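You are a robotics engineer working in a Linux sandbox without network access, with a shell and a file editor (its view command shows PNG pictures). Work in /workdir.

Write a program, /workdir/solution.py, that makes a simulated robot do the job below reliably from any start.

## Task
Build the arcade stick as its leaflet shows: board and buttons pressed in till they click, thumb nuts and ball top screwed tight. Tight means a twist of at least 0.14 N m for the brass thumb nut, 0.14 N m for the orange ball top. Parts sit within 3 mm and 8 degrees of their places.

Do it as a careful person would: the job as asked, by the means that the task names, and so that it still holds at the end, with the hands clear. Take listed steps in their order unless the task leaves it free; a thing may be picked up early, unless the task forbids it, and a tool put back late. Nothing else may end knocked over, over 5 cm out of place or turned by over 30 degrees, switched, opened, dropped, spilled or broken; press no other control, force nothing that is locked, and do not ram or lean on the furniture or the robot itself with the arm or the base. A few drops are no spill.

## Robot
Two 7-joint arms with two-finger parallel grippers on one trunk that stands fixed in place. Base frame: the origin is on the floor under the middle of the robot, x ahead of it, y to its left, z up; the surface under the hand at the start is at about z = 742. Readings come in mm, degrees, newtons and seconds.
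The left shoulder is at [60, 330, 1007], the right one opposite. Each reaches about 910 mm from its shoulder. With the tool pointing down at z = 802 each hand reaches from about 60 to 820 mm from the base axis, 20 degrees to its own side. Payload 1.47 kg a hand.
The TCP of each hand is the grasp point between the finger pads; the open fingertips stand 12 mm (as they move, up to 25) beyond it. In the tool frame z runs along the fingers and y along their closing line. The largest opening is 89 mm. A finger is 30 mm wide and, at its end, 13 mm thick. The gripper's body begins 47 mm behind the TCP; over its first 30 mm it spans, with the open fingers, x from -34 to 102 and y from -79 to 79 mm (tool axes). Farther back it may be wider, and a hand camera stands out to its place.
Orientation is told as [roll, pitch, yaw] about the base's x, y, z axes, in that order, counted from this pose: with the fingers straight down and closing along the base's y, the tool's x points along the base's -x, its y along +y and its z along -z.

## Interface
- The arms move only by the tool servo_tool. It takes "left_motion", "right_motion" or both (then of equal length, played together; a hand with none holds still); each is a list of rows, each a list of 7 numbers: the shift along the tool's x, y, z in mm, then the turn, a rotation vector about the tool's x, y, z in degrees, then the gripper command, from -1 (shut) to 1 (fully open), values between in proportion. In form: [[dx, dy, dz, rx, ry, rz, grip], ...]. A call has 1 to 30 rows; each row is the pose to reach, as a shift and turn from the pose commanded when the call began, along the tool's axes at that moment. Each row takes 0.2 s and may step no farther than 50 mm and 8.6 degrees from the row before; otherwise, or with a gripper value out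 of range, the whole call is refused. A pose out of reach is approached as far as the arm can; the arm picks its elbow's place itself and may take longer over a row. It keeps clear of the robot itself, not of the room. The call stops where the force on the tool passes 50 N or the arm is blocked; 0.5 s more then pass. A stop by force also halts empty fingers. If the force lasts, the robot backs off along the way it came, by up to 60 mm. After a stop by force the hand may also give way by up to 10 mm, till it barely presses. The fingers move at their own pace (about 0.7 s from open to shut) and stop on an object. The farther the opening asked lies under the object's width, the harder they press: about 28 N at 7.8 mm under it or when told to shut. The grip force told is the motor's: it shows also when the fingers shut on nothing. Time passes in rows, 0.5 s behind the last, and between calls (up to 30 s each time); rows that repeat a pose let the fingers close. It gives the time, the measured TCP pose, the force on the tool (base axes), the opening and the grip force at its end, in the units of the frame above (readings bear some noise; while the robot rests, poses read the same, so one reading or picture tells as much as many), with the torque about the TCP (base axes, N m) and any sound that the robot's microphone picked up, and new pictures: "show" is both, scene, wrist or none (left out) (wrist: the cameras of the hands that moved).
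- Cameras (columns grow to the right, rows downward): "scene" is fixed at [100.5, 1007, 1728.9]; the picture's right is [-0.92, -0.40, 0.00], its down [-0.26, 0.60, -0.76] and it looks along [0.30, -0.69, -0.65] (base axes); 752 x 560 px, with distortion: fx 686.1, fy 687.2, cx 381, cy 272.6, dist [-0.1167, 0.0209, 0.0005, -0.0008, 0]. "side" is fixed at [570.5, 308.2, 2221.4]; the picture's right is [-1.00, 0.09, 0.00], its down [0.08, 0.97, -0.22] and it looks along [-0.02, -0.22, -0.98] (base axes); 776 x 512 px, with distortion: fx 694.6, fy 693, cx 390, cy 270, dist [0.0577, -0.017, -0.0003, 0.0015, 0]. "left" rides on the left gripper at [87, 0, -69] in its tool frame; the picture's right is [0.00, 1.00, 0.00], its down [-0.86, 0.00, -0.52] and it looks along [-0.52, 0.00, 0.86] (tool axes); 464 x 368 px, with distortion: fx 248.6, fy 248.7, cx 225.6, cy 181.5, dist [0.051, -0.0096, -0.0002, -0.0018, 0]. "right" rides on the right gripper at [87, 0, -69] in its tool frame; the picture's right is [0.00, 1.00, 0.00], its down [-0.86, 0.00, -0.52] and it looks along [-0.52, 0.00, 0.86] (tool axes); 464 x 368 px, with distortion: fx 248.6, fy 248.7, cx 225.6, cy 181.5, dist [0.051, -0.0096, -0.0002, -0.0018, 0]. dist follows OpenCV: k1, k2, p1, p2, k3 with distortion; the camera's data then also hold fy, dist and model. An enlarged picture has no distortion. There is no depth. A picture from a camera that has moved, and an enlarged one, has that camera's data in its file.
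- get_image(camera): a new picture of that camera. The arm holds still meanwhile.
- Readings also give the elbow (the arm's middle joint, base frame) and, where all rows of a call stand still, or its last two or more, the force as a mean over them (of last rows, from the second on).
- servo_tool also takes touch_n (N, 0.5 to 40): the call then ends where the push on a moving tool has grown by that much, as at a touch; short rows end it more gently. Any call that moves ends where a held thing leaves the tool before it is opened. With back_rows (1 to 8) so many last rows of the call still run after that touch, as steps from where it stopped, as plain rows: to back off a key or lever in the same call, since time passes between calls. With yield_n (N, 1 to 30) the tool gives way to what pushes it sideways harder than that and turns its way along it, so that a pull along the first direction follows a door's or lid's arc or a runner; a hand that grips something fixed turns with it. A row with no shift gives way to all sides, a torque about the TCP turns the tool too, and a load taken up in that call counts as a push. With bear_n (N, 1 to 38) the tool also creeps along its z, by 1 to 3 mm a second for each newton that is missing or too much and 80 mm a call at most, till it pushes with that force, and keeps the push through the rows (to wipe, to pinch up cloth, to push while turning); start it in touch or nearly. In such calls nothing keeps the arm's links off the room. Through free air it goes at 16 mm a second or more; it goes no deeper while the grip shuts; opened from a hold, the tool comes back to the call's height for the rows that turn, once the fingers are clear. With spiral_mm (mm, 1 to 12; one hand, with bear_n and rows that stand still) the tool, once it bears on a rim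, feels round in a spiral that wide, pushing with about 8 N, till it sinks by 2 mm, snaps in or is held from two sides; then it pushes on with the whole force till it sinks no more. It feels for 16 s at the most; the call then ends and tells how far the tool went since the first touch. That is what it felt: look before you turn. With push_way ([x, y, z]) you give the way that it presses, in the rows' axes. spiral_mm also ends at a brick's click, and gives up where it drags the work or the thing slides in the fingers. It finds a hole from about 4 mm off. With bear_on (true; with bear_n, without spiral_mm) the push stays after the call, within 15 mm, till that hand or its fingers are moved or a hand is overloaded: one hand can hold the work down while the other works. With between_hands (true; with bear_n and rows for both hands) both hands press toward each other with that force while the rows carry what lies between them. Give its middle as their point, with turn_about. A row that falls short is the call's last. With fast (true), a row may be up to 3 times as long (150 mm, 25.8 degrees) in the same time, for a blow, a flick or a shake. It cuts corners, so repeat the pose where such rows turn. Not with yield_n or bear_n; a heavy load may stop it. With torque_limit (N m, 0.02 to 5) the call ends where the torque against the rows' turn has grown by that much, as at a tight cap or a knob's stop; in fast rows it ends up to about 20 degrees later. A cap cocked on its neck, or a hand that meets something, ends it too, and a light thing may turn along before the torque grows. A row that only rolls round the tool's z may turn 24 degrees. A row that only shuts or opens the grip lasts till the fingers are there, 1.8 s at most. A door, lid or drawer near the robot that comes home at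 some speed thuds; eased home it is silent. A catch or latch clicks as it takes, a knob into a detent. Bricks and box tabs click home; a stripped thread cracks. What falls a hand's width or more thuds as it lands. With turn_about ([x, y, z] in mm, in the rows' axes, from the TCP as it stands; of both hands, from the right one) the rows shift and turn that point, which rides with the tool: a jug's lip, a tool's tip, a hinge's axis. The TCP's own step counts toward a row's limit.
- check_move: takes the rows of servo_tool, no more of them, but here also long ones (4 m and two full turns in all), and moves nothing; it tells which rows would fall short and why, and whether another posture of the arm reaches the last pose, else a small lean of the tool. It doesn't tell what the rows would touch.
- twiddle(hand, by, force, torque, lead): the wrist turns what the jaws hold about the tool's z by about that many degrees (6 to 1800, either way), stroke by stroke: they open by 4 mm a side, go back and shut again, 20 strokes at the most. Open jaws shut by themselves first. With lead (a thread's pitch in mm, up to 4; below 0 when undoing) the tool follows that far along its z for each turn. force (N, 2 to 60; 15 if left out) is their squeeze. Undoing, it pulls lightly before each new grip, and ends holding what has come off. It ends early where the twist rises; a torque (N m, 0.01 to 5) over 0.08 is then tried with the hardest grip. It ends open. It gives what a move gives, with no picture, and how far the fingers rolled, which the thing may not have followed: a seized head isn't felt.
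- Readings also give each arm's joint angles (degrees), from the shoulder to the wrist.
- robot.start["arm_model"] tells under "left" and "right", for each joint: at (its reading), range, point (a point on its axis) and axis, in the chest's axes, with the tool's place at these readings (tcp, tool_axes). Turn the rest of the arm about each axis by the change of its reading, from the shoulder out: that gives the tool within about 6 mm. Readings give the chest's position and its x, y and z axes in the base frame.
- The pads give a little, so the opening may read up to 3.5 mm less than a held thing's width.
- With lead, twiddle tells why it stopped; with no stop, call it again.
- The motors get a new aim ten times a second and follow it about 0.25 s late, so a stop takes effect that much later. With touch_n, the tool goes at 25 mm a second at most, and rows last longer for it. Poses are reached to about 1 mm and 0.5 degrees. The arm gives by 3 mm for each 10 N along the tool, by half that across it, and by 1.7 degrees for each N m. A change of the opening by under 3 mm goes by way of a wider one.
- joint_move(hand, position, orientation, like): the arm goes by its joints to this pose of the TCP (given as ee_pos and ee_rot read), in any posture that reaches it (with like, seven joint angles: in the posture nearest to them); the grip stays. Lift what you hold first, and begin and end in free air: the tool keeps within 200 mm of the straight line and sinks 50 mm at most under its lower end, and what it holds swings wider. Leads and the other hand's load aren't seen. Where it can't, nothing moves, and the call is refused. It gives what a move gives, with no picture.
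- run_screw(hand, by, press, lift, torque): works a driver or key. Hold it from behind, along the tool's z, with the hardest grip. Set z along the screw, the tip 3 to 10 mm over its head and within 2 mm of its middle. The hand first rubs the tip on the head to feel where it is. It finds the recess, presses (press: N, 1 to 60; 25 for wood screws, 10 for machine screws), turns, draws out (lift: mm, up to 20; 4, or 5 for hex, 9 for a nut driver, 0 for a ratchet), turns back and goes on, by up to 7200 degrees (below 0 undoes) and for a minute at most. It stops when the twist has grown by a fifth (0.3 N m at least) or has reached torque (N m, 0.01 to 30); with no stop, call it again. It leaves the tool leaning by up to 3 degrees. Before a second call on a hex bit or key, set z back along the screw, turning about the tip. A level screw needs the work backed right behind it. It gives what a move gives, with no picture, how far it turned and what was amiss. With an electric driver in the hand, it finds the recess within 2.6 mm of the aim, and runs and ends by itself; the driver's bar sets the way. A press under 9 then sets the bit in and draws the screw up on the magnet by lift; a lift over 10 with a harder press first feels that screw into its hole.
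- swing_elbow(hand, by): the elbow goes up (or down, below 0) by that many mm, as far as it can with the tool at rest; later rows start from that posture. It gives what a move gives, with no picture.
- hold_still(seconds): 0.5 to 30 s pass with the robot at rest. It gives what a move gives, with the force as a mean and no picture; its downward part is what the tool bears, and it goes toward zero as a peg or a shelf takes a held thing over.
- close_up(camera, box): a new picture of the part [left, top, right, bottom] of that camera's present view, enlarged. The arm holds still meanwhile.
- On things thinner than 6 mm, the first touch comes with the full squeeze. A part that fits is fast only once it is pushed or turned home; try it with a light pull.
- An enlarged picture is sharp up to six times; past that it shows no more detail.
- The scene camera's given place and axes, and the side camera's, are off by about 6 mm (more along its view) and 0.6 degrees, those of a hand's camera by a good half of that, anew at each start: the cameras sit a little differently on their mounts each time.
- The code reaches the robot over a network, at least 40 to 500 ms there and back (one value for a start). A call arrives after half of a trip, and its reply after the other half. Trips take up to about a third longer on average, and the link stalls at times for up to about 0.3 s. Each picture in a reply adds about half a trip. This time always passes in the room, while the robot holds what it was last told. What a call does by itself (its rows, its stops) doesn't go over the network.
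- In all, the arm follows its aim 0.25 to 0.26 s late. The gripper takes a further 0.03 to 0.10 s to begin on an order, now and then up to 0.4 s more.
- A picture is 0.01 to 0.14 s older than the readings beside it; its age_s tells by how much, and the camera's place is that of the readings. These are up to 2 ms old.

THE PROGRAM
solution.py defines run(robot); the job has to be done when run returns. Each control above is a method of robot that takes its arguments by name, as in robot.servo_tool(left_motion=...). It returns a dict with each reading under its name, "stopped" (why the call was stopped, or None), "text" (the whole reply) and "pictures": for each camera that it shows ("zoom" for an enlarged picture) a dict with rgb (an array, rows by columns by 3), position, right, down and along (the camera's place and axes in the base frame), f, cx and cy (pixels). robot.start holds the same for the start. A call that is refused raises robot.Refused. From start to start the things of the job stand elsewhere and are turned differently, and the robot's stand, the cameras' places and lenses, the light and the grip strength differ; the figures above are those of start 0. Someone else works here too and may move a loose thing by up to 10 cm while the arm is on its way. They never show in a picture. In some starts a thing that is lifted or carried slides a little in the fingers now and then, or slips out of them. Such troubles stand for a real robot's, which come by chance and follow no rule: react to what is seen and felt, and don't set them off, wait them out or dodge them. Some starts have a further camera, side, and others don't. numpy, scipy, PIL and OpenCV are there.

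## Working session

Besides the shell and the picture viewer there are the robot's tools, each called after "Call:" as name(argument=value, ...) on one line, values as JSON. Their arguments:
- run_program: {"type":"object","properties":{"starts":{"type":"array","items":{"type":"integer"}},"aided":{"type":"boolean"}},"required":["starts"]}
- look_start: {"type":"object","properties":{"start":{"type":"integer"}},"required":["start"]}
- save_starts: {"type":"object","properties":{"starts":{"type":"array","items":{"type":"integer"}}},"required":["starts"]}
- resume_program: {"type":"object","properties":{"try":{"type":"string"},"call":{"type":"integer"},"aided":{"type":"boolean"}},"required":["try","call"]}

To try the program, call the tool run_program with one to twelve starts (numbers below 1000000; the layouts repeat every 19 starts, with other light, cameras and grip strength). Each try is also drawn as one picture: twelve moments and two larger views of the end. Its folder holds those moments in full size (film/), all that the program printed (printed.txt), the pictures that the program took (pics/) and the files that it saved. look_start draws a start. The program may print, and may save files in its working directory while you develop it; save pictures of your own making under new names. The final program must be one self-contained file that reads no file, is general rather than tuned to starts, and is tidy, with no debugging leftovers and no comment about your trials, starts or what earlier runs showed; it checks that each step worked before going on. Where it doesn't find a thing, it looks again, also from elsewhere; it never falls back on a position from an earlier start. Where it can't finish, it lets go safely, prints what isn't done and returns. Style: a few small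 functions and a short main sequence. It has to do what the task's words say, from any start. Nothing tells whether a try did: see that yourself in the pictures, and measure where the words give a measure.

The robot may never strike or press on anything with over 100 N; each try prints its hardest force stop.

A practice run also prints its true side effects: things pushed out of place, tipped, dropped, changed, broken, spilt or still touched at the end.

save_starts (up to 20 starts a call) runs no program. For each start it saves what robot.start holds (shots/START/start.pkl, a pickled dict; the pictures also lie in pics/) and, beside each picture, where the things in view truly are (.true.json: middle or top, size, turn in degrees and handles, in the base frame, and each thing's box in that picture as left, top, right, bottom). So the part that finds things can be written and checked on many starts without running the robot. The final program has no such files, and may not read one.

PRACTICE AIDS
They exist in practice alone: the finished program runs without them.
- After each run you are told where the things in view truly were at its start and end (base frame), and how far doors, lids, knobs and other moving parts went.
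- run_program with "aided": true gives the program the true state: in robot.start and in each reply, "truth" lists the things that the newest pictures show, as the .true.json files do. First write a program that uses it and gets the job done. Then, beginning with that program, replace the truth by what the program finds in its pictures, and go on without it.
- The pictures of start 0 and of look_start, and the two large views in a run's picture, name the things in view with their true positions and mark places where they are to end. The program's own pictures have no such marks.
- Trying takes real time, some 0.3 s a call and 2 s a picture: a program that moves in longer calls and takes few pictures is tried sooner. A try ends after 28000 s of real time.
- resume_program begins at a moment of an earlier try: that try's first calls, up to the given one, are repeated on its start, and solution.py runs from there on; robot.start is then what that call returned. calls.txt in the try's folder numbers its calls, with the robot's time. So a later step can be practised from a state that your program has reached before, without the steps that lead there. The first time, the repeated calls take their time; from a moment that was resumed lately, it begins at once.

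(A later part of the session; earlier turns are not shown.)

Call:
run_program(starts=[0,1,2,3,4,6,10,7,8,9,11,15])

```text
start 0: the program ran to its end; ended at 2414 s after 915 calls; force stops 0; side effects: none; picture: runs/022_start0/film.png
truly, at the start (base frame, mm): arcade stick case middle [375.0, -163.0, 775.0], turned -90.0 degrees; lever unit middle [523.0, -57.0, 783.0], turned -90.0 degrees; top panel middle [380.0, 115.0, 763.0], turned -90.0 degrees; orange shaft sleeve middle [458.0, 290.0, 757.0], turned 15.0 degrees; black dust washer middle [575.0, 148.0, 763.0], turned 90.0 degrees; green encoder board middle [567.0, 62.0, 766.0], turned -90.0 degrees; brass thumb nut middle [665.0, 253.0, 748.0], turned 161.0 degrees; brass thumb nut middle [531.0, 306.0, 750.0], turned 68.0 degrees; brass thumb nut middle [400.0, 278.0, 748.0], turned -171.0 degrees; brass thumb nut middle [671.0, 324.0, 748.0], turned -62.0 degrees; red arcade button middle [718.0, -419.0, 759.0], turned 163.0 degrees; red arcade button middle [583.0, -352.0, 759.0], turned -109.0 degrees; yellow arcade button middle [598.0, -104.0, 759.0], turned 165.0 degrees; yellow arcade button middle [517.0, -363.0, 759.0], turned 47.0 degrees; green arcade button middle [555.0, -185.0, 759.0], turned 87.0 degrees; green arcade button middle [624.0, -281.0, 759.0], turned -156.0 degrees
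truly, at the end (base frame, mm): arcade stick case middle [375.0, -163.0, 775.0], turned -90.0 degrees; lever unit middle [693.0, 147.0, 770.0], turned 80.0 degrees; top panel middle [382.0, 80.0, 785.0], turned -88.0 degrees; orange shaft sleeve middle [458.0, 290.0, 757.0], turned 15.0 degrees; black dust washer middle [575.0, 148.0, 763.0], turned 90.0 degrees; green encoder board middle [534.0, 6.0, 746.0], turned 0.0 degrees; brass thumb nut middle [665.0, 253.0, 748.0], turned 161.0 degrees; brass thumb nut middle [531.0, 306.0, 750.0], turned 67.0 degrees; brass thumb nut middle [400.0, 278.0, 748.0], turned -171.0 degrees; brass thumb nut middle [671.0, 324.0, 748.0], turned -62.0 degrees; red arcade button middle [718.0, -419.0, 759.0], turned 163.0 degrees; red arcade button middle [583.0, -352.0, 759.0], turned -109.0 degrees; yellow arcade button middle [598.0, -104.0, 759.0], turned 165.0 degrees; yellow arcade button middle [517.0, -363.0, 759.0], turned 47.0 degrees; green arcade button middle [555.0, -185.0, 759.0], turned 87.0 degrees; green arcade button middle [624.0, -281.0, 759.0], turned -156.0 degrees
Looking again: the lever unit has slipped out.
Looking again: no lever unit is in sight.
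Looking again: no lever unit is in sight.
Looking again: the lever unit has slipped out.
Looking again: no lever unit is in sight.
skipped 0 lever unit KeyError('enough')
Looking again: the board didn't come up with the fingers.
Looking again: the board didn't come up with the fingers.
Looking again: the board didn't come up with the fingers.
Looking again: the board didn't come up with the fingers.
Looking again: the board has slipped out.
Looking again: the board didn't come up with the fingers.
skipped 1 board KeyError('enough')
Looking again: the top panel has slipped out.
time up at step 2

start 1: the program ran to its end; ended at 1805 s after 782 calls; force stops 0; side effects: none; picture: runs/022_start1/film.png
truly, at the start (base frame, mm): arcade stick case middle [342.0, -184.0, 775.0], turned -94.0 degrees; lever unit middle [483.0, -36.0, 783.0], turned -85.0 degrees; top panel middle [305.0, 109.0, 763.0], turned -85.0 degrees; orange shaft sleeve middle [422.0, 10.0, 757.0], turned -39.0 degrees; black dust washer middle [525.0, 148.0, 763.0], turned 90.0 degrees; green encoder board middle [517.0, 62.0, 766.0], turned -90.0 degrees; brass thumb nut middle [350.0, 315.0, 748.0], turned 138.0 degrees; brass thumb nut middle [560.0, 327.0, 748.0], turned -42.0 degrees; brass thumb nut middle [599.0, 243.0, 748.0], turned -108.0 degrees; brass thumb nut middle [511.0, -109.0, 748.0], turned 28.0 degrees; red arcade button middle [538.0, -197.0, 759.0], turned -152.0 degrees; red arcade button middle [545.0, -264.0, 759.0], turned 100.0 degrees; yellow arcade button middle [464.0, -111.0, 759.0], turned 90.0 degrees; yellow arcade button middle [450.0, -439.0, 759.0], turned 61.0 degrees; green arcade button middle [389.0, -380.0, 759.0], turned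 -67.0 degrees; green arcade button middle [585.0, -54.0, 759.0], turned -59.0 degrees
truly, at the end (base frame, mm): arcade stick case middle [341.0, -184.0, 775.0], turned -94.0 degrees; lever unit middle [343.0, -104.0, 790.0], turned -3.0 degrees; top panel middle [341.0, -183.0, 793.0], turned -94.0 degrees; orange shaft sleeve middle [422.0, 10.0, 757.0], turned -39.0 degrees; black dust washer middle [526.0, 151.0, 763.0], turned 91.0 degrees; green encoder board middle [347.0, -224.0, 760.0], turned -94.0 degrees; brass thumb nut middle [350.0, 315.0, 748.0], turned 138.0 degrees; brass thumb nut middle [560.0, 327.0, 748.0], turned -42.0 degrees; brass thumb nut middle [599.0, 243.0, 748.0], turned -108.0 degrees; brass thumb nut middle [511.0, -109.0, 748.0], turned 28.0 degrees; red arcade button middle [538.0, -197.0, 759.0], turned -152.0 degrees; red arcade button middle [545.0, -264.0, 759.0], turned 100.0 degrees; yellow arcade button middle [464.0, -111.0, 759.0], turned 90.0 degrees; yellow arcade button middle [450.0, -439.0, 759.0], turned 61.0 degrees; green arcade button middle [389.0, -380.0, 759.0], turned -67.0 degrees; green arcade button middle [627.0, -71.0, 758.0], turned -161.0 degrees
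Looking again: the lever unit has slipped out.
Looking again: the lever unit isn't where it was expected.
Looking again: the lever unit has slipped out.
Looking again: the lever unit has slipped out.
Looking again: the board has slipped out.
Looking again: the board has slipped out.
Looking again: the top panel has slipped out.
Stopped, since the test is over. Not done: thumb nut, thumb nut, thumb nut, thumb nut, red button, red button, yellow button, yellow button, green button, green button, blue button, blue button, white button, white button, sleeve, dust washer, ball top.

start 2: the program ran to its end; ended at 2088 s after 915 calls; force stops 1, the hardest at 50 N; side effects: none; picture: runs/022_start2/film.png
truly, at the start (base frame, mm): arcade stick case middle [384.0, -181.0, 775.0], turned -88.0 degrees; lever unit middle [539.0, -21.0, 783.0], turned -90.0 degrees; top panel middle [358.0, 116.0, 763.0], turned -99.0 degrees; orange shaft sleeve middle [635.0, -6.0, 757.0], turned 22.0 degrees; black dust washer middle [575.0, 148.0, 763.0], turned 90.0 degrees; green encoder board middle [567.0, 62.0, 766.0], turned -90.0 degrees; brass thumb nut middle [563.0, 409.0, 748.0], turned -149.0 degrees; brass thumb nut middle [639.0, 164.0, 748.0], turned 18.0 degrees; brass thumb nut middle [652.0, 311.0, 748.0], turned -88.0 degrees; brass thumb nut middle [581.0, -119.0, 748.0], turned 37.0 degrees; red arcade button middle [607.0, -185.0, 759.0], turned 79.0 degrees; red arcade button middle [694.0, -240.0, 759.0], turned 152.0 degrees; yellow arcade button middle [517.0, -174.0, 759.0], turned 143.0 degrees; yellow arcade button middle [517.0, -336.0, 759.0], turned -93.0 degrees; green arcade button middle [418.0, -390.0, 759.0],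 turned 169.0 degrees; green arcade button middle [517.0, -98.0, 759.0], turned -160.0 degrees
truly, at the end (base frame, mm): arcade stick case middle [383.0, -182.0, 775.0], turned -87.0 degrees; lever unit middle [479.0, -46.0, 770.0], turned -94.0 degrees; top panel middle [383.0, -183.0, 793.0], turned -87.0 degrees; orange shaft sleeve middle [635.0, -6.0, 757.0], turned 22.0 degrees; black dust washer middle [582.0, 138.0, 763.0], turned 91.0 degrees; green encoder board middle [567.0, -22.0, 746.0], turned -61.0 degrees; brass thumb nut middle [563.0, 409.0, 748.0], turned -149.0 degrees; brass thumb nut middle [639.0, 164.0, 748.0], turned 18.0 degrees; brass thumb nut middle [652.0, 311.0, 748.0], turned -88.0 degrees; brass thumb nut middle [581.0, -119.0, 748.0], turned 37.0 degrees; red arcade button middle [607.0, -185.0, 759.0], turned 79.0 degrees; red arcade button middle [694.0, -240.0, 759.0], turned 152.0 degrees; yellow arcade button middle [517.0, -174.0, 759.0], turned 143.0 degrees; yellow arcade button middle [517.0, -336.0, 759.0], turned -93.0 degrees; green arcade button middle [418.0, -390.0, 759.0], turned 169.0 degrees; green arcade button middle [517.0, -98.0, 759.0], turned -159.0 degrees
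Looking again: the lever unit has slipped out.
Looking again: the lever unit has moved.
Looking again: the lever unit has slipped out.
Looking again: the lever unit has slipped out.
Looking again: no lever unit is in sight.
skipped 0 lever unit KeyError('enough')
Looking again: the board has slipped out.
Looking again: the board didn't come up with the fingers.
Looking again: the board didn't come up with the fingers.
Looking again: something is in the way of the fingers at the board.
Looking again: something is in the way of the fingers at the board.
Looking again: something is in the way of the fingers at the board.
skipped 1 board KeyError('enough')
Looking again: the top panel has slipped out.
Stopped, since the test is over. Not done: thumb nut, thumb nut, thumb nut, thumb nut, red button, red button, yellow button, yellow button, green button, green button, blue button, blue button, white button, white button, sleeve, dust washer, ball top.

start 3: the program ran to its end; ended at 1762 s after 922 calls; force stops 0; side effects: none; picture: runs/022_start3/film.png
truly, at the start (base frame, mm): arcade stick case middle [376.0, -121.0, 775.0], turned -91.0 degrees; lever unit middle [546.0, -116.0, 783.0], turned 4.0 degrees; top panel middle [348.0, 173.0, 763.0], turned -98.0 degrees; orange shaft sleeve middle [494.0, 177.0, 765.0], turned -83.0 degrees; black dust washer middle [575.0, 248.0, 763.0], turned 90.0 degrees; green encoder board middle [567.0, 162.0, 766.0], turned -90.0 degrees; brass thumb nut middle [586.0, 384.0, 756.0], turned 150.0 degrees; brass thumb nut middle [620.0, 338.0, 748.0], turned 112.0 degrees; brass thumb nut middle [435.0, 364.0, 748.0], turned -167.0 degrees; brass thumb nut middle [631.0, 204.0, 748.0], turned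 -57.0 degrees; red arcade button middle [500.0, 75.0, 759.0], turned -69.0 degrees; red arcade button middle [625.0, -112.0, 759.0], turned 78.0 degrees; yellow arcade button middle [587.0, -16.0, 759.0], turned -35.0 degrees; yellow arcade button middle [442.0, -309.0, 759.0], turned -6.0 degrees; green arcade button middle [630.0, -197.0, 759.0], turned -99.0 degrees; green arcade button middle [679.0, -311.0, 759.0], turned 113.0 degrees
truly, at the end (base frame, mm): arcade stick case middle [376.0, -121.0, 775.0], turned -92.0 degrees; lever unit middle [374.0, -41.0, 790.0], turned 88.0 degrees; top panel middle [375.0, -121.0, 793.0], turned -92.0 degrees; orange shaft sleeve middle [495.0, 179.0, 765.0], turned -83.0 degrees; black dust washer middle [575.0, 250.0, 763.0], turned 90.0 degrees; green encoder board middle [567.0, 164.0, 766.0], turned -90.0 degrees; brass thumb nut middle [441.0, -241.0, 806.0], turned 98.0 degrees; brass thumb nut middle [311.0, -1.0, 806.0], turned -3.0 degrees; brass thumb nut middle [448.0, 49.0, 748.0], turned -103.0 degrees; brass thumb nut middle [447.0, -5.0, 806.0], turned -45.0 degrees; red arcade button middle [500.0, 75.0, 759.0], turned -69.0 degrees; red arcade button middle [625.0, -112.0, 759.0], turned 78.0 degrees; yellow arcade button middle [587.0, -16.0, 759.0], turned -35.0 degrees; yellow arcade button middle [442.0, -309.0, 759.0], turned -6.0 degrees; green arcade button middle [630.0, -197.0, 759.0], turned -99.0 degrees; green arcade button middle [679.0, -311.0, 759.0], turned 113.0 degrees
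Looking again: the thumb nut has slipped out.
Looking again: the thumb nut has slipped out.
Looking again: the thumb nut isn't where it was expected.
Looking again: the thumb nut has slipped out.
Looking again: no thumb nut is in sight.
Looking again: no thumb nut is in sight.
Looking again: no thumb nut is in sight.
Looking again: no thumb nut is in sight.
skipped 5 thumb nut KeyError('enough')
Stopped, since the test is over. Not done: board, red button, red button, yellow button, yellow button, green button, green button, blue button, blue button, white button, white button, sleeve, dust washer, ball top.

start 4: the program ran to its end; ended at 2188 s after 1046 calls; force stops 0; side effects: none; picture: runs/022_start4/film.png
truly, at the start (base frame, mm): arcade stick case middle [465.0, -231.0, 775.0], turned -94.0 degrees; lever unit middle [635.0, -82.0, 783.0], turned -112.0 degrees; top panel middle [449.0, 94.0, 763.0], turned -90.0 degrees; orange shaft sleeve middle [518.0, 253.0, 757.0], turned 149.0 degrees; black dust washer middle [675.0, 98.0, 763.0], turned 90.0 degrees; green encoder board middle [667.0, 12.0, 766.0], turned -90.0 degrees; brass thumb nut middle [766.0, 226.0, 748.0], turned 154.0 degrees; brass thumb nut middle [744.0, 136.0, 748.0], turned -30.0 degrees; brass thumb nut middle [612.0, 294.0, 748.0], turned -157.0 degrees; brass thumb nut middle [622.0, 163.0, 756.0], turned -92.0 degrees; red arcade button middle [741.0, 31.0, 759.0], turned -81.0 degrees; red arcade button middle [826.0, -306.0, 759.0], turned 44.0 degrees; yellow arcade button middle [640.0, -267.0, 759.0], turned 49.0 degrees; yellow arcade button middle [517.0, -421.0, 759.0], turned -78.0 degrees; green arcade button middle [730.0, -401.0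, 759.0], turned 11.0 degrees; green arcade button middle [656.0, -337.0, 759.0], turned 40.0 degrees
truly, at the end (base frame, mm): arcade stick case middle [464.0, -231.0, 775.0], turned -94.0 degrees; lever unit middle [466.0, -150.0, 790.0], turned -4.0 degrees; top panel middle [465.0, -230.0, 793.0], turned -93.0 degrees; orange shaft sleeve middle [518.0, 253.0, 757.0], turned 149.0 degrees; black dust washer middle [675.0, 98.0, 763.0], turned 90.0 degrees; green encoder board middle [667.0, 12.0, 766.0], turned -90.0 degrees; brass thumb nut middle [555.0, 20.0, 753.0], turned 107.0 degrees; brass thumb nut middle [515.0, 91.0, 748.0], turned -91.0 degrees; brass thumb nut middle [540.0, -117.0, 806.0], turned 130.0 degrees; brass thumb nut middle [404.0, -109.0, 806.0], turned -126.0 degrees; red arcade button middle [741.0, 31.0, 759.0], turned -81.0 degrees; red arcade button middle [826.0, -306.0, 759.0], turned 44.0 degrees; yellow arcade button middle [640.0, -267.0, 759.0], turned 49.0 degrees; yellow arcade button middle [517.0, -421.0, 759.0], turned -78.0 degrees; green arcade button middle [730.0, -401.0, 759.0], turned 11.0 degrees; green arcade button middle [656.0, -337.0, 759.0], turned 40.0 degrees
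Looking again: the thumb nut has slipped out.
Looking again: the thumb nut has slipped out.
Looking again: the thumb nut isn't where it was expected.
Looking again: the thumb nut isn't where it was expected.
Looking again: the thumb nut isn't where it was expected.
Looking again: the thumb nut isn't where it was expected.
skipped 4 thumb nut KeyError('enough')
Looking again: the thumb nut has slipped out.
Looking again: no thumb nut is in sight.
Looking again: no thumb nut is in sight.
Looking again: the thumb nut isn't where it was expected.
skipped 5 thumb nut KeyError('enough')
Stopped, since the test is over. Not done: board, red button, red button, yellow button, yellow button, green button, green button, blue button, blue button, white button, white button, sleeve, dust washer, ball top.

start 6: the program ran to its end; ended at 1607 s after 796 calls; force stops 0; side effects: none; picture: runs/022_start6/film.png
truly, at the start (base frame, mm): arcade stick case middle [424.0, -134.0, 775.0], turned -93.0 degrees; lever unit middle [664.0, -39.0, 783.0], turned -85.0 degrees; top panel middle [419.0, 203.0, 763.0], turned -85.0 degrees; orange shaft sleeve middle [621.0, 244.0, 765.0], turned 177.0 degrees; black dust washer middle [625.0, 198.0, 763.0], turned 90.0 degrees; green encoder board middle [617.0, 112.0, 766.0], turned -90.0 degrees; brass thumb nut middle [614.0, 282.0, 756.0], turned 17.0 degrees; brass thumb nut middle [702.0, 197.0, 748.0], turned -22.0 degrees; brass thumb nut middle [726.0, 292.0, 748.0], turned 174.0 degrees; brass thumb nut middle [636.0, 381.0, 748.0], turned -127.0 degrees; red arcade button middle [655.0, -119.0, 759.0], turned -171.0 degrees; red arcade button middle [707.0, -191.0, 759.0], turned -101.0 degrees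; yellow arcade button middle [571.0, -33.0, 759.0], turned -179.0 degrees; yellow arcade button middle [569.0, -223.0, 759.0], turned 36.0 degrees; green arcade button middle [730.0, -295.0, 759.0], turned 117.0 degrees; green arcade button middle [556.0, -294.0, 759.0], turned -103.0 degrees
truly, at the end (base frame, mm): arcade stick case middle [423.0, -134.0, 775.0], turned -92.0 degrees; lever unit middle [422.0, -54.0, 790.0], turned 177.0 degrees; top panel middle [423.0, -134.0, 793.0], turned -92.0 degrees; orange shaft sleeve middle [621.0, 244.0, 765.0], turned 177.0 degrees; black dust washer middle [625.0, 198.0, 763.0], turned 90.0 degrees; green encoder board middle [617.0, 112.0, 766.0], turned -90.0 degrees; brass thumb nut middle [351.0, -249.0, 806.0], turned -30.0 degrees; brass thumb nut middle [359.0, -13.0, 806.0], turned -3.0 degrees; brass thumb nut middle [487.0, -254.0, 806.0], turned 20.0 degrees; brass thumb nut middle [495.0, -18.0, 806.0], turned -99.0 degrees; red arcade button middle [655.0, -119.0, 759.0], turned -171.0 degrees; red arcade button middle [707.0, -191.0, 759.0], turned -101.0 degrees; yellow arcade button middle [571.0, -33.0, 759.0], turned -179.0 degrees; yellow arcade button middle [569.0, -223.0, 759.0], turned 36.0 degrees; green arcade button middle [730.0, -295.0, 759.0], turned 117.0 degrees; green arcade button middle [556.0, -294.0, 759.0], turned -103.0 degrees
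Looking again: the thumb nut has slipped out.
Looking again: the thumb nut isn't where it was expected.
Looking again: the thumb nut has slipped out.
Looking again: the thumb nut has slipped out.
Looking again: the thumb nut has slipped out.
Stopped, since the test is over. Not done: board, red button, red button, yellow button, yellow button, green button, green button, blue button, blue button, white button, white button, sleeve, dust washer, ball top.

start 10: the program ran to its end; ended at 2166 s after 1092 calls; force stops 0; side effects: none; picture: runs/022_start10/film.png
truly, at the start (base frame, mm): arcade stick case middle [323.0, -187.0, 775.0], turned -92.0 degrees; lever unit middle [459.0, -81.0, 783.0], turned 177.0 degrees; top panel middle [309.0, 119.0, 763.0], turned -92.0 degrees; orange shaft sleeve middle [426.0, 57.0, 757.0], turned -7.0 degrees; black dust washer middle [552.0, 120.0, 763.0], turned 89.0 degrees; green encoder board middle [543.0, 35.0, 766.0], turned -91.0 degrees; brass thumb nut middle [523.0, 346.0, 748.0], turned 129.0 degrees; brass thumb nut middle [481.0, 275.0, 752.0], turned 147.0 degrees; brass thumb nut middle [546.0, 157.0, 756.0], turned 127.0 degrees; brass thumb nut middle [370.0, 340.0, 748.0], turned 156.0 degrees; red arcade button middle [511.0, -164.0, 759.0], turned -100.0 degrees; red arcade button middle [457.0, -175.0, 759.0], turned 176.0 degrees; yellow arcade button middle [280.0, -373.0, 759.0], turned -137.0 degrees; yellow arcade button middle [358.0, -409.0, 759.0], turned 6.0 degrees; green arcade button middle [492.0, -259.0, 759.0], turned -57.0 degrees; green arcade button middle [544.0, -101.0, 759.0], turned 73.0 degrees
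truly, at the end (base frame, mm): arcade stick case middle [323.0, -187.0, 775.0], turned -92.0 degrees; lever unit middle [322.0, -106.0, 790.0], turned -92.0 degrees; top panel middle [324.0, -188.0, 793.0], turned -92.0 degrees; orange shaft sleeve middle [426.0, 57.0, 757.0], turned -7.0 degrees; black dust washer middle [552.0, 120.0, 763.0], turned 89.0 degrees; green encoder board middle [543.0, 34.0, 766.0], turned -91.0 degrees; brass thumb nut middle [482.0, -44.0, 748.0], turned -55.0 degrees; brass thumb nut middle [423.0, 130.0, 748.0], turned -43.0 degrees; brass thumb nut middle [388.0, -307.0, 806.0], turned 107.0 degrees; brass thumb nut middle [395.0, -71.0, 806.0], turned 102.0 degrees; red arcade button middle [511.0, -164.0, 759.0], turned -101.0 degrees; red arcade button middle [457.0, -175.0, 759.0], turned 176.0 degrees; yellow arcade button middle [280.0, -373.0, 759.0], turned -137.0 degrees; yellow arcade button middle [358.0, -409.0, 759.0], turned 6.0 degrees; green arcade button middle [492.0, -259.0, 759.0], turned -57.0 degrees; green arcade button middle [544.0, -101.0, 759.0], turned 73.0 degrees
Looking again: the thumb nut has slipped out.
Looking again: the thumb nut has slipped out.
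Looking again: the thumb nut isn't where it was expected.
Looking again: the thumb nut isn't where it was expected.
Looking again: the thumb nut isn't where it was expected.
skipped 3 thumb nut KeyError('enough')
Looking again: the thumb nut has slipped out.
Looking again: the thumb nut has slipped out.
Looking again: the thumb nut isn't where it was expected.
Looking again: no thumb nut is in sight.
Looking again: no thumb nut is in sight.
skipped 5 thumb nut KeyError('enough')
Stopped, since the test is over. Not done: board, red button, red button, yellow button, yellow button, green button, green button, blue button, blue button, white button, white button, sleeve, dust washer, ball top.

start 7: the program ran to its end; ended at 2323 s after 1037 calls; force stops 0; side effects: none; picture: runs/022_start7/film.png
truly, at the start (base frame, mm): arcade stick case middle [375.0, -125.0, 775.0], turned -87.0 degrees; lever unit middle [518.0, 22.0, 783.0], turned 104.0 degrees; top panel middle [385.0, 194.0, 763.0], turned -90.0 degrees; orange shaft sleeve middle [714.0, 293.0, 757.0], turned -4.0 degrees; black dust washer middle [575.0, 198.0, 763.0], turned 90.0 degrees; green encoder board middle [567.0, 112.0, 766.0], turned -90.0 degrees; brass thumb nut middle [444.0, 373.0, 748.0], turned -71.0 degrees; brass thumb nut middle [614.0, 375.0, 748.0], turned 98.0 degrees; brass thumb nut middle [650.0, 288.0, 748.0], turned 36.0 degrees; brass thumb nut middle [559.0, -48.0, 748.0], turned 118.0 degrees; red arcade button middle [573.0, -249.0, 759.0], turned 99.0 degrees; red arcade button middle [628.0, -34.0, 759.0], turned -147.0 degrees; yellow arcade button middle [635.0, -165.0, 759.0], turned -24.0 degrees; yellow arcade button middle [585.0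, -363.0, 759.0], turned 119.0 degrees; green arcade button middle [492.0, -298.0, 759.0], turned -47.0 degrees; green arcade button middle [579.0, -112.0, 759.0], turned 172.0 degrees
truly, at the end (base frame, mm): arcade stick case middle [375.0, -125.0, 775.0], turned -87.0 degrees; lever unit middle [367.0, -46.0, 790.0], turned -177.0 degrees; top panel middle [375.0, -125.0, 793.0], turned -88.0 degrees; orange shaft sleeve middle [367.0, -46.0, 806.0], turned 77.0 degrees; black dust washer middle [549.0, 187.0, 751.0], turned 103.0 degrees; green encoder board middle [567.0, 112.0, 766.0], turned -90.0 degrees; brass thumb nut middle [444.0, 373.0, 748.0], turned -71.0 degrees; brass thumb nut middle [614.0, 375.0, 748.0], turned 98.0 degrees; brass thumb nut middle [651.0, 287.0, 748.0], turned 35.0 degrees; brass thumb nut middle [559.0, -48.0, 748.0], turned 118.0 degrees; red arcade button middle [573.0, -249.0, 759.0], turned 99.0 degrees; red arcade button middle [628.0, -34.0, 759.0], turned -147.0 degrees; yellow arcade button middle [635.0, -165.0, 759.0], turned -24.0 degrees; yellow arcade button middle [585.0, -363.0, 759.0], turned 119.0 degrees; green arcade button middle [492.0, -298.0, 759.0], turned -47.0 degrees; green arcade button middle [579.0, -112.0, 759.0], turned 172.0 degrees
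Looking again: the sleeve has slipped out.
Looking again: the dust washer has slipped out.
Looking again: something is in the way of the fingers at the dust washer.
Looking again: something is in the way of the fingers at the dust washer.
Looking again: something is in the way of the fingers at the dust washer.
Looking again: the dust washer has moved.
Looking again: the dust washer has moved.
skipped 3 dust washer KeyError('enough')
Looking again: the ball top has slipped out.
Looking again: the ball top isn't where it was expected.
Looking again: the ball top isn't where it was expected.
time up at step 4

start 8: the program ran to its end; ended at 2559 s after 1098 calls; force stops 0; side effects: none; picture: runs/022_start8/film.png
truly, at the start (base frame, mm): arcade stick case middle [407.0, -296.0, 775.0], turned -89.0 degrees; lever unit middle [592.0, -121.0, 783.0], turned -86.0 degrees; top panel middle [421.0, 9.0, 763.0], turned -88.0 degrees; orange shaft sleeve middle [629.0, 260.0, 757.0], turned 127.0 degrees; black dust washer middle [625.0, 48.0, 763.0], turned 90.0 degrees; green encoder board middle [617.0, -38.0, 766.0], turned -90.0 degrees; brass thumb nut middle [648.0, 108.0, 756.0], turned 30.0 degrees; brass thumb nut middle [502.0, 184.0, 748.0], turned 71.0 degrees; brass thumb nut middle [755.0, 157.0, 748.0], turned 46.0 degrees; brass thumb nut middle [510.0, 235.0, 748.0], turned 66.0 degrees; red arcade button middle [576.0, -314.0, 759.0], turned 136.0 degrees; red arcade button middle [402.0, -508.0, 759.0], turned 81.0 degrees; yellow arcade button middle [676.0, -362.0, 759.0], turned 92.0 degrees; yellow arcade button middle [715.0, -433.0, 759.0], turned 144.0 degrees; green arcade button middle [563.0, -497.0, 759.0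], turned 165.0 degrees; green arcade button middle [586.0, -225.0, 759.0], turned -153.0 degrees
truly, at the end (base frame, mm): arcade stick case middle [407.0, -296.0, 775.0], turned -89.0 degrees; lever unit middle [402.0, -216.0, 790.0], turned -88.0 degrees; top panel middle [408.0, -297.0, 793.0], turned -89.0 degrees; orange shaft sleeve middle [479.0, 12.0, 748.0], turned -174.0 degrees; black dust washer middle [629.0, 11.0, 751.0], turned 105.0 degrees; green encoder board middle [617.0, -38.0, 766.0], turned -90.0 degrees; brass thumb nut middle [648.0, 108.0, 756.0], turned 30.0 degrees; brass thumb nut middle [502.0, 184.0, 748.0], turned 71.0 degrees; brass thumb nut middle [755.0, 157.0, 748.0], turned 46.0 degrees; brass thumb nut middle [510.0, 235.0, 748.0], turned 66.0 degrees; red arcade button middle [576.0, -314.0, 759.0], turned 136.0 degrees; red arcade button middle [402.0, -508.0, 759.0], turned 81.0 degrees; yellow arcade button middle [676.0, -362.0, 759.0], turned 92.0 degrees; yellow arcade button middle [715.0, -433.0, 759.0], turned 144.0 degrees; green arcade button middle [563.0, -497.0, 759.0], turned 165.0 degrees; green arcade button middle [586.0, -225.0, 759.0], turned -153.0 degrees
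Looking again: the sleeve has slipped out.
Looking again: the sleeve isn't where it was expected.
Looking again: the sleeve isn't where it was expected.
Looking again: no sleeve is in sight.
skipped 2 sleeve KeyError('enough')
Looking again: the dust washer has slipped out.
Looking again: the dust washer didn't come up with the fingers.
Looking again: something is in the way of the fingers at the dust washer.
Looking again: something is in the way of the fingers at the dust washer.
Looking again: something is in the way of the fingers at the dust washer.
Looking again: the dust washer has slipped out.
skipped 3 dust washer KeyError('enough')
Looking again: the ball top has slipped out.
Stopped, since the test is over. Not done: board, thumb nut, thumb nut, thumb nut, thumb nut, red button, red button, yellow button, yellow button, green button, green button, blue button, blue button, white button, white button.

start 9: the program ran to its end; ended at 2590 s after 1149 calls; force stops 0; side effects: arc ball is still touched; picture: runs/022_start9/film.png
truly, at the start (base frame, mm): arcade stick case middle [422.0, -324.0, 775.0], turned -86.0 degrees; lever unit middle [697.0, -446.0, 783.0], turned -92.0 degrees; top panel middle [404.0, -36.0, 763.0], turned -86.0 degrees; orange shaft sleeve middle [736.0, 132.0, 757.0], turned 59.0 degrees; black dust washer middle [622.0, 51.0, 763.0], turned 91.0 degrees; green encoder board middle [615.0, -35.0, 766.0], turned -89.0 degrees; brass thumb nut middle [558.0, 143.0, 756.0], turned 46.0 degrees; brass thumb nut middle [796.0, 218.0, 748.0], turned -20.0 degrees; brass thumb nut middle [700.0, 12.0, 748.0], turned -30.0 degrees; brass thumb nut middle [729.0, 233.0, 748.0], turned -28.0 degrees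; red arcade button middle [586.0, -267.0, 759.0], turned 5.0 degrees; red arcade button middle [640.0, -535.0, 759.0], turned 3.0 degrees; yellow arcade button middle [557.0, -201.0, 759.0], turned -84.0 degrees; yellow arcade button middle [617.0, -417.0, 759.0], turned 18.0 degrees; green arcade button middle [589.0, -334.0, 759.0], turned 28.0 degrees; green arcade button middle [698.0, -299.0, 759.0], turned 164.0 degrees
truly, at the end (base frame, mm): arcade stick case middle [422.0, -324.0, 775.0], turned -86.0 degrees; lever unit middle [412.0, -244.0, 790.0], turned 4.0 degrees; top panel middle [421.0, -325.0, 793.0], turned -86.0 degrees; orange shaft sleeve middle [734.0, 94.0, 748.0], turned 93.0 degrees; black dust washer middle [596.0, 37.0, 751.0], turned 115.0 degrees; green encoder board middle [616.0, -37.0, 766.0], turned -90.0 degrees; brass thumb nut middle [562.0, 142.0, 756.0], turned 45.0 degrees; brass thumb nut middle [796.0, 218.0, 748.0], turned -20.0 degrees; brass thumb nut middle [700.0, 12.0, 748.0], turned -30.0 degrees; brass thumb nut middle [729.0, 233.0, 748.0], turned -28.0 degrees; red arcade button middle [586.0, -267.0, 759.0], turned 5.0 degrees; red arcade button middle [640.0, -535.0, 759.0], turned 3.0 degrees; yellow arcade button middle [557.0, -201.0, 759.0], turned -84.0 degrees; yellow arcade button middle [617.0, -417.0, 759.0], turned 18.0 degrees; green arcade button middle [589.0, -334.0, 759.0], turned 28.0 degrees; green arcade button middle [698.0, -299.0, 759.0], turned 164.0 degrees
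Looking again: the lever unit has moved.
Looking again: the sleeve has slipped out.
Looking again: something is in the way of the fingers at the sleeve.
Looking again: something is in the way of the fingers at the sleeve.
Looking again: something is in the way of the fingers at the sleeve.
skipped 2 sleeve KeyError('enough')
Looking again: the dust washer has slipped out.
Looking again: something is in the way of the fingers at the dust washer.
Looking again: something is in the way of the fingers at the dust washer.
Looking again: something is in the way of the fingers at the dust washer.
Looking again: something is in the way of the fingers at the dust washer.
Looking again: something is in the way of the fingers at the dust washer.
skipped 3 dust washer KeyError('enough')
Looking again: the ball top has slipped out.
Looking again: the ball top isn't where it was expected.
time up at step 4

start 11: the program ran to its end; ended at 1575 s after 756 calls; force stops 0; side effects: none; picture: runs/022_start11/film.png
truly, at the start (base frame, mm): arcade stick case middle [320.0, -284.0, 775.0], turned -93.0 degrees; lever unit middle [467.0, -126.0, 783.0], turned -7.0 degrees; top panel middle [299.0, 7.0, 763.0], turned -95.0 degrees; orange shaft sleeve middle [564.0, -134.0, 757.0], turned 118.0 degrees; black dust washer middle [525.0, 48.0, 763.0], turned 90.0 degrees; green encoder board middle [517.0, -38.0, 766.0], turned -90.0 degrees; brass thumb nut middle [592.0, 202.0, 748.0], turned 7.0 degrees; brass thumb nut middle [452.0, 206.0, 753.0], turned -2.0 degrees; brass thumb nut middle [591.0, 274.0, 748.0], turned 175.0 degrees; brass thumb nut middle [520.0, 238.0, 748.0], turned -50.0 degrees; red arcade button middle [531.0, -252.0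, 759.0], turned 78.0 degrees; red arcade button middle [474.0, -315.0, 759.0], turned -130.0 degrees; yellow arcade button middle [545.0, -188.0, 759.0], turned 21.0 degrees; yellow arcade button middle [538.0, -511.0, 759.0], turned 85.0 degrees; green arcade button middle [374.0, -497.0, 759.0], turned -151.0 degrees; green arcade button middle [633.0, -448.0, 759.0], turned 111.0 degrees
truly, at the end (base frame, mm): arcade stick case middle [320.0, -284.0, 775.0], turned -93.0 degrees; lever unit middle [320.0, -203.0, 790.0], turned -3.0 degrees; top panel middle [321.0, -283.0, 793.0], turned -93.0 degrees; orange shaft sleeve middle [564.0, -134.0, 757.0], turned 118.0 degrees; black dust washer middle [525.0, 48.0, 763.0], turned 90.0 degrees; green encoder board middle [517.0, -38.0, 766.0], turned -90.0 degrees; brass thumb nut middle [592.0, 202.0, 748.0], turned 7.0 degrees; brass thumb nut middle [452.0, 206.0, 753.0], turned -2.0 degrees; brass thumb nut middle [591.0, 274.0, 748.0], turned 175.0 degrees; brass thumb nut middle [520.0, 238.0, 748.0], turned -50.0 degrees; red arcade button middle [532.0, -251.0, 759.0], turned 79.0 degrees; red arcade button middle [326.0, -273.0, 787.0], turned 156.0 degrees; yellow arcade button middle [339.0, -310.0, 787.0], turned 54.0 degrees; yellow arcade button middle [538.0, -511.0, 759.0], turned 85.0 degrees; green arcade button middle [374.0, -497.0, 759.0], turned -151.0 degrees; green arcade button middle [633.0, -448.0, 759.0], turned 111.0 degrees
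Looking again: the red button has slipped out.
Looking again: the yellow button has slipped out.
Looking again: the blue button has slipped out.
Looking again: the white button has slipped out.
Stopped, since the test is over. Not done: board, thumb nut, thumb nut, thumb nut, thumb nut, red button, yellow button, green button, green button, blue button, white button, sleeve, dust washer, ball top.

start 15: the program ran to its end; ended at 2180 s after 1007 calls; force stops 0; side effects: none; picture: runs/022_start15/film.png
truly, at the start (base frame, mm): arcade stick case middle [310.0, -205.0, 775.0], turned -92.0 degrees; lever unit middle [651.0, 286.0, 783.0], turned -175.0 degrees; top panel middle [312.0, 145.0, 763.0], turned -98.0 degrees; orange shaft sleeve middle [578.0, 265.0, 757.0], turned 24.0 degrees; black dust washer middle [525.0, 148.0, 763.0], turned 90.0 degrees; green encoder board middle [517.0, 62.0, 766.0], turned -90.0 degrees; brass thumb nut middle [462.0, 155.0, 756.0], turned -118.0 degrees; brass thumb nut middle [447.0, -67.0, 748.0], turned 169.0 degrees; brass thumb nut middle [465.0, 38.0, 756.0], turned 36.0 degrees; brass thumb nut middle [543.0, -37.0, 748.0], turned -37.0 degrees; red arcade button middle [515.0, -359.0, 759.0], turned -178.0 degrees; red arcade button middle [533.0, -103.0, 759.0], turned -91.0 degrees; yellow arcade button middle [546.0, -168.0, 759.0], turned 168.0 degrees; yellow arcade button middle [607.0, -391.0, 759.0], turned 59.0 degrees; green arcade button middle [423.0, -375.0, 759.0], turned -64.0 degrees; green arcade button middle [446.0, -225.0, 759.0], turned -31.0 degrees
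truly, at the end (base frame, mm): arcade stick case middle [310.0, -205.0, 775.0], turned -92.0 degrees; lever unit middle [309.0, -125.0, 790.0], turned -2.0 degrees; top panel middle [311.0, -204.0, 793.0], turned -92.0 degrees; orange shaft sleeve middle [578.0, 265.0, 757.0], turned 24.0 degrees; black dust washer middle [525.0, 148.0, 763.0], turned 90.0 degrees; green encoder board middle [517.0, 62.0, 766.0], turned -90.0 degrees; brass thumb nut middle [462.0, 155.0, 756.0], turned -118.0 degrees; brass thumb nut middle [447.0, -67.0, 748.0], turned 169.0 degrees; brass thumb nut middle [465.0, 38.0, 756.0], turned 36.0 degrees; brass thumb nut middle [543.0, -37.0, 748.0], turned -37.0 degrees; red arcade button middle [316.0, -195.0, 787.0], turned -87.0 degrees; red arcade button middle [533.0, -103.0, 759.0], turned -91.0 degrees; yellow arcade button middle [329.0, -231.0, 787.0], turned 155.0 degrees; yellow arcade button middle [607.0, -391.0, 759.0], turned 59.0 degrees; green arcade button middle [423.0, -375.0, 759.0], turned -64.0 degrees; green arcade button middle [446.0, -225.0, 759.0], turned -31.0 degrees
Looking again: the red button has slipped out.
Looking again: the yellow button has slipped out.
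Looking again: the yellow button didn't come up with the fingers.
Looking again: the blue button has slipped out.
Looking again: something is in the way of the fingers at the blue button.
Looking again: something is in the way of the fingers at the blue button.
Looking again: something is in the way of the fingers at the blue button.
skipped 4 blue button KeyError('enough')
Looking again: the white button has slipped out.
Looking again: no white button is in sight.
Looking again: something is in the way of the fingers at the white button.
Looking again: something is in the way of the fingers at the white button.
skipped 5 white button KeyError('enough')
Stopped, since the test is over. Not done: board, thumb nut, thumb nut, thumb nut, thumb nut, red button, yellow button, green button, green button, blue button, white button, sleeve, dust washer, ball top.
```

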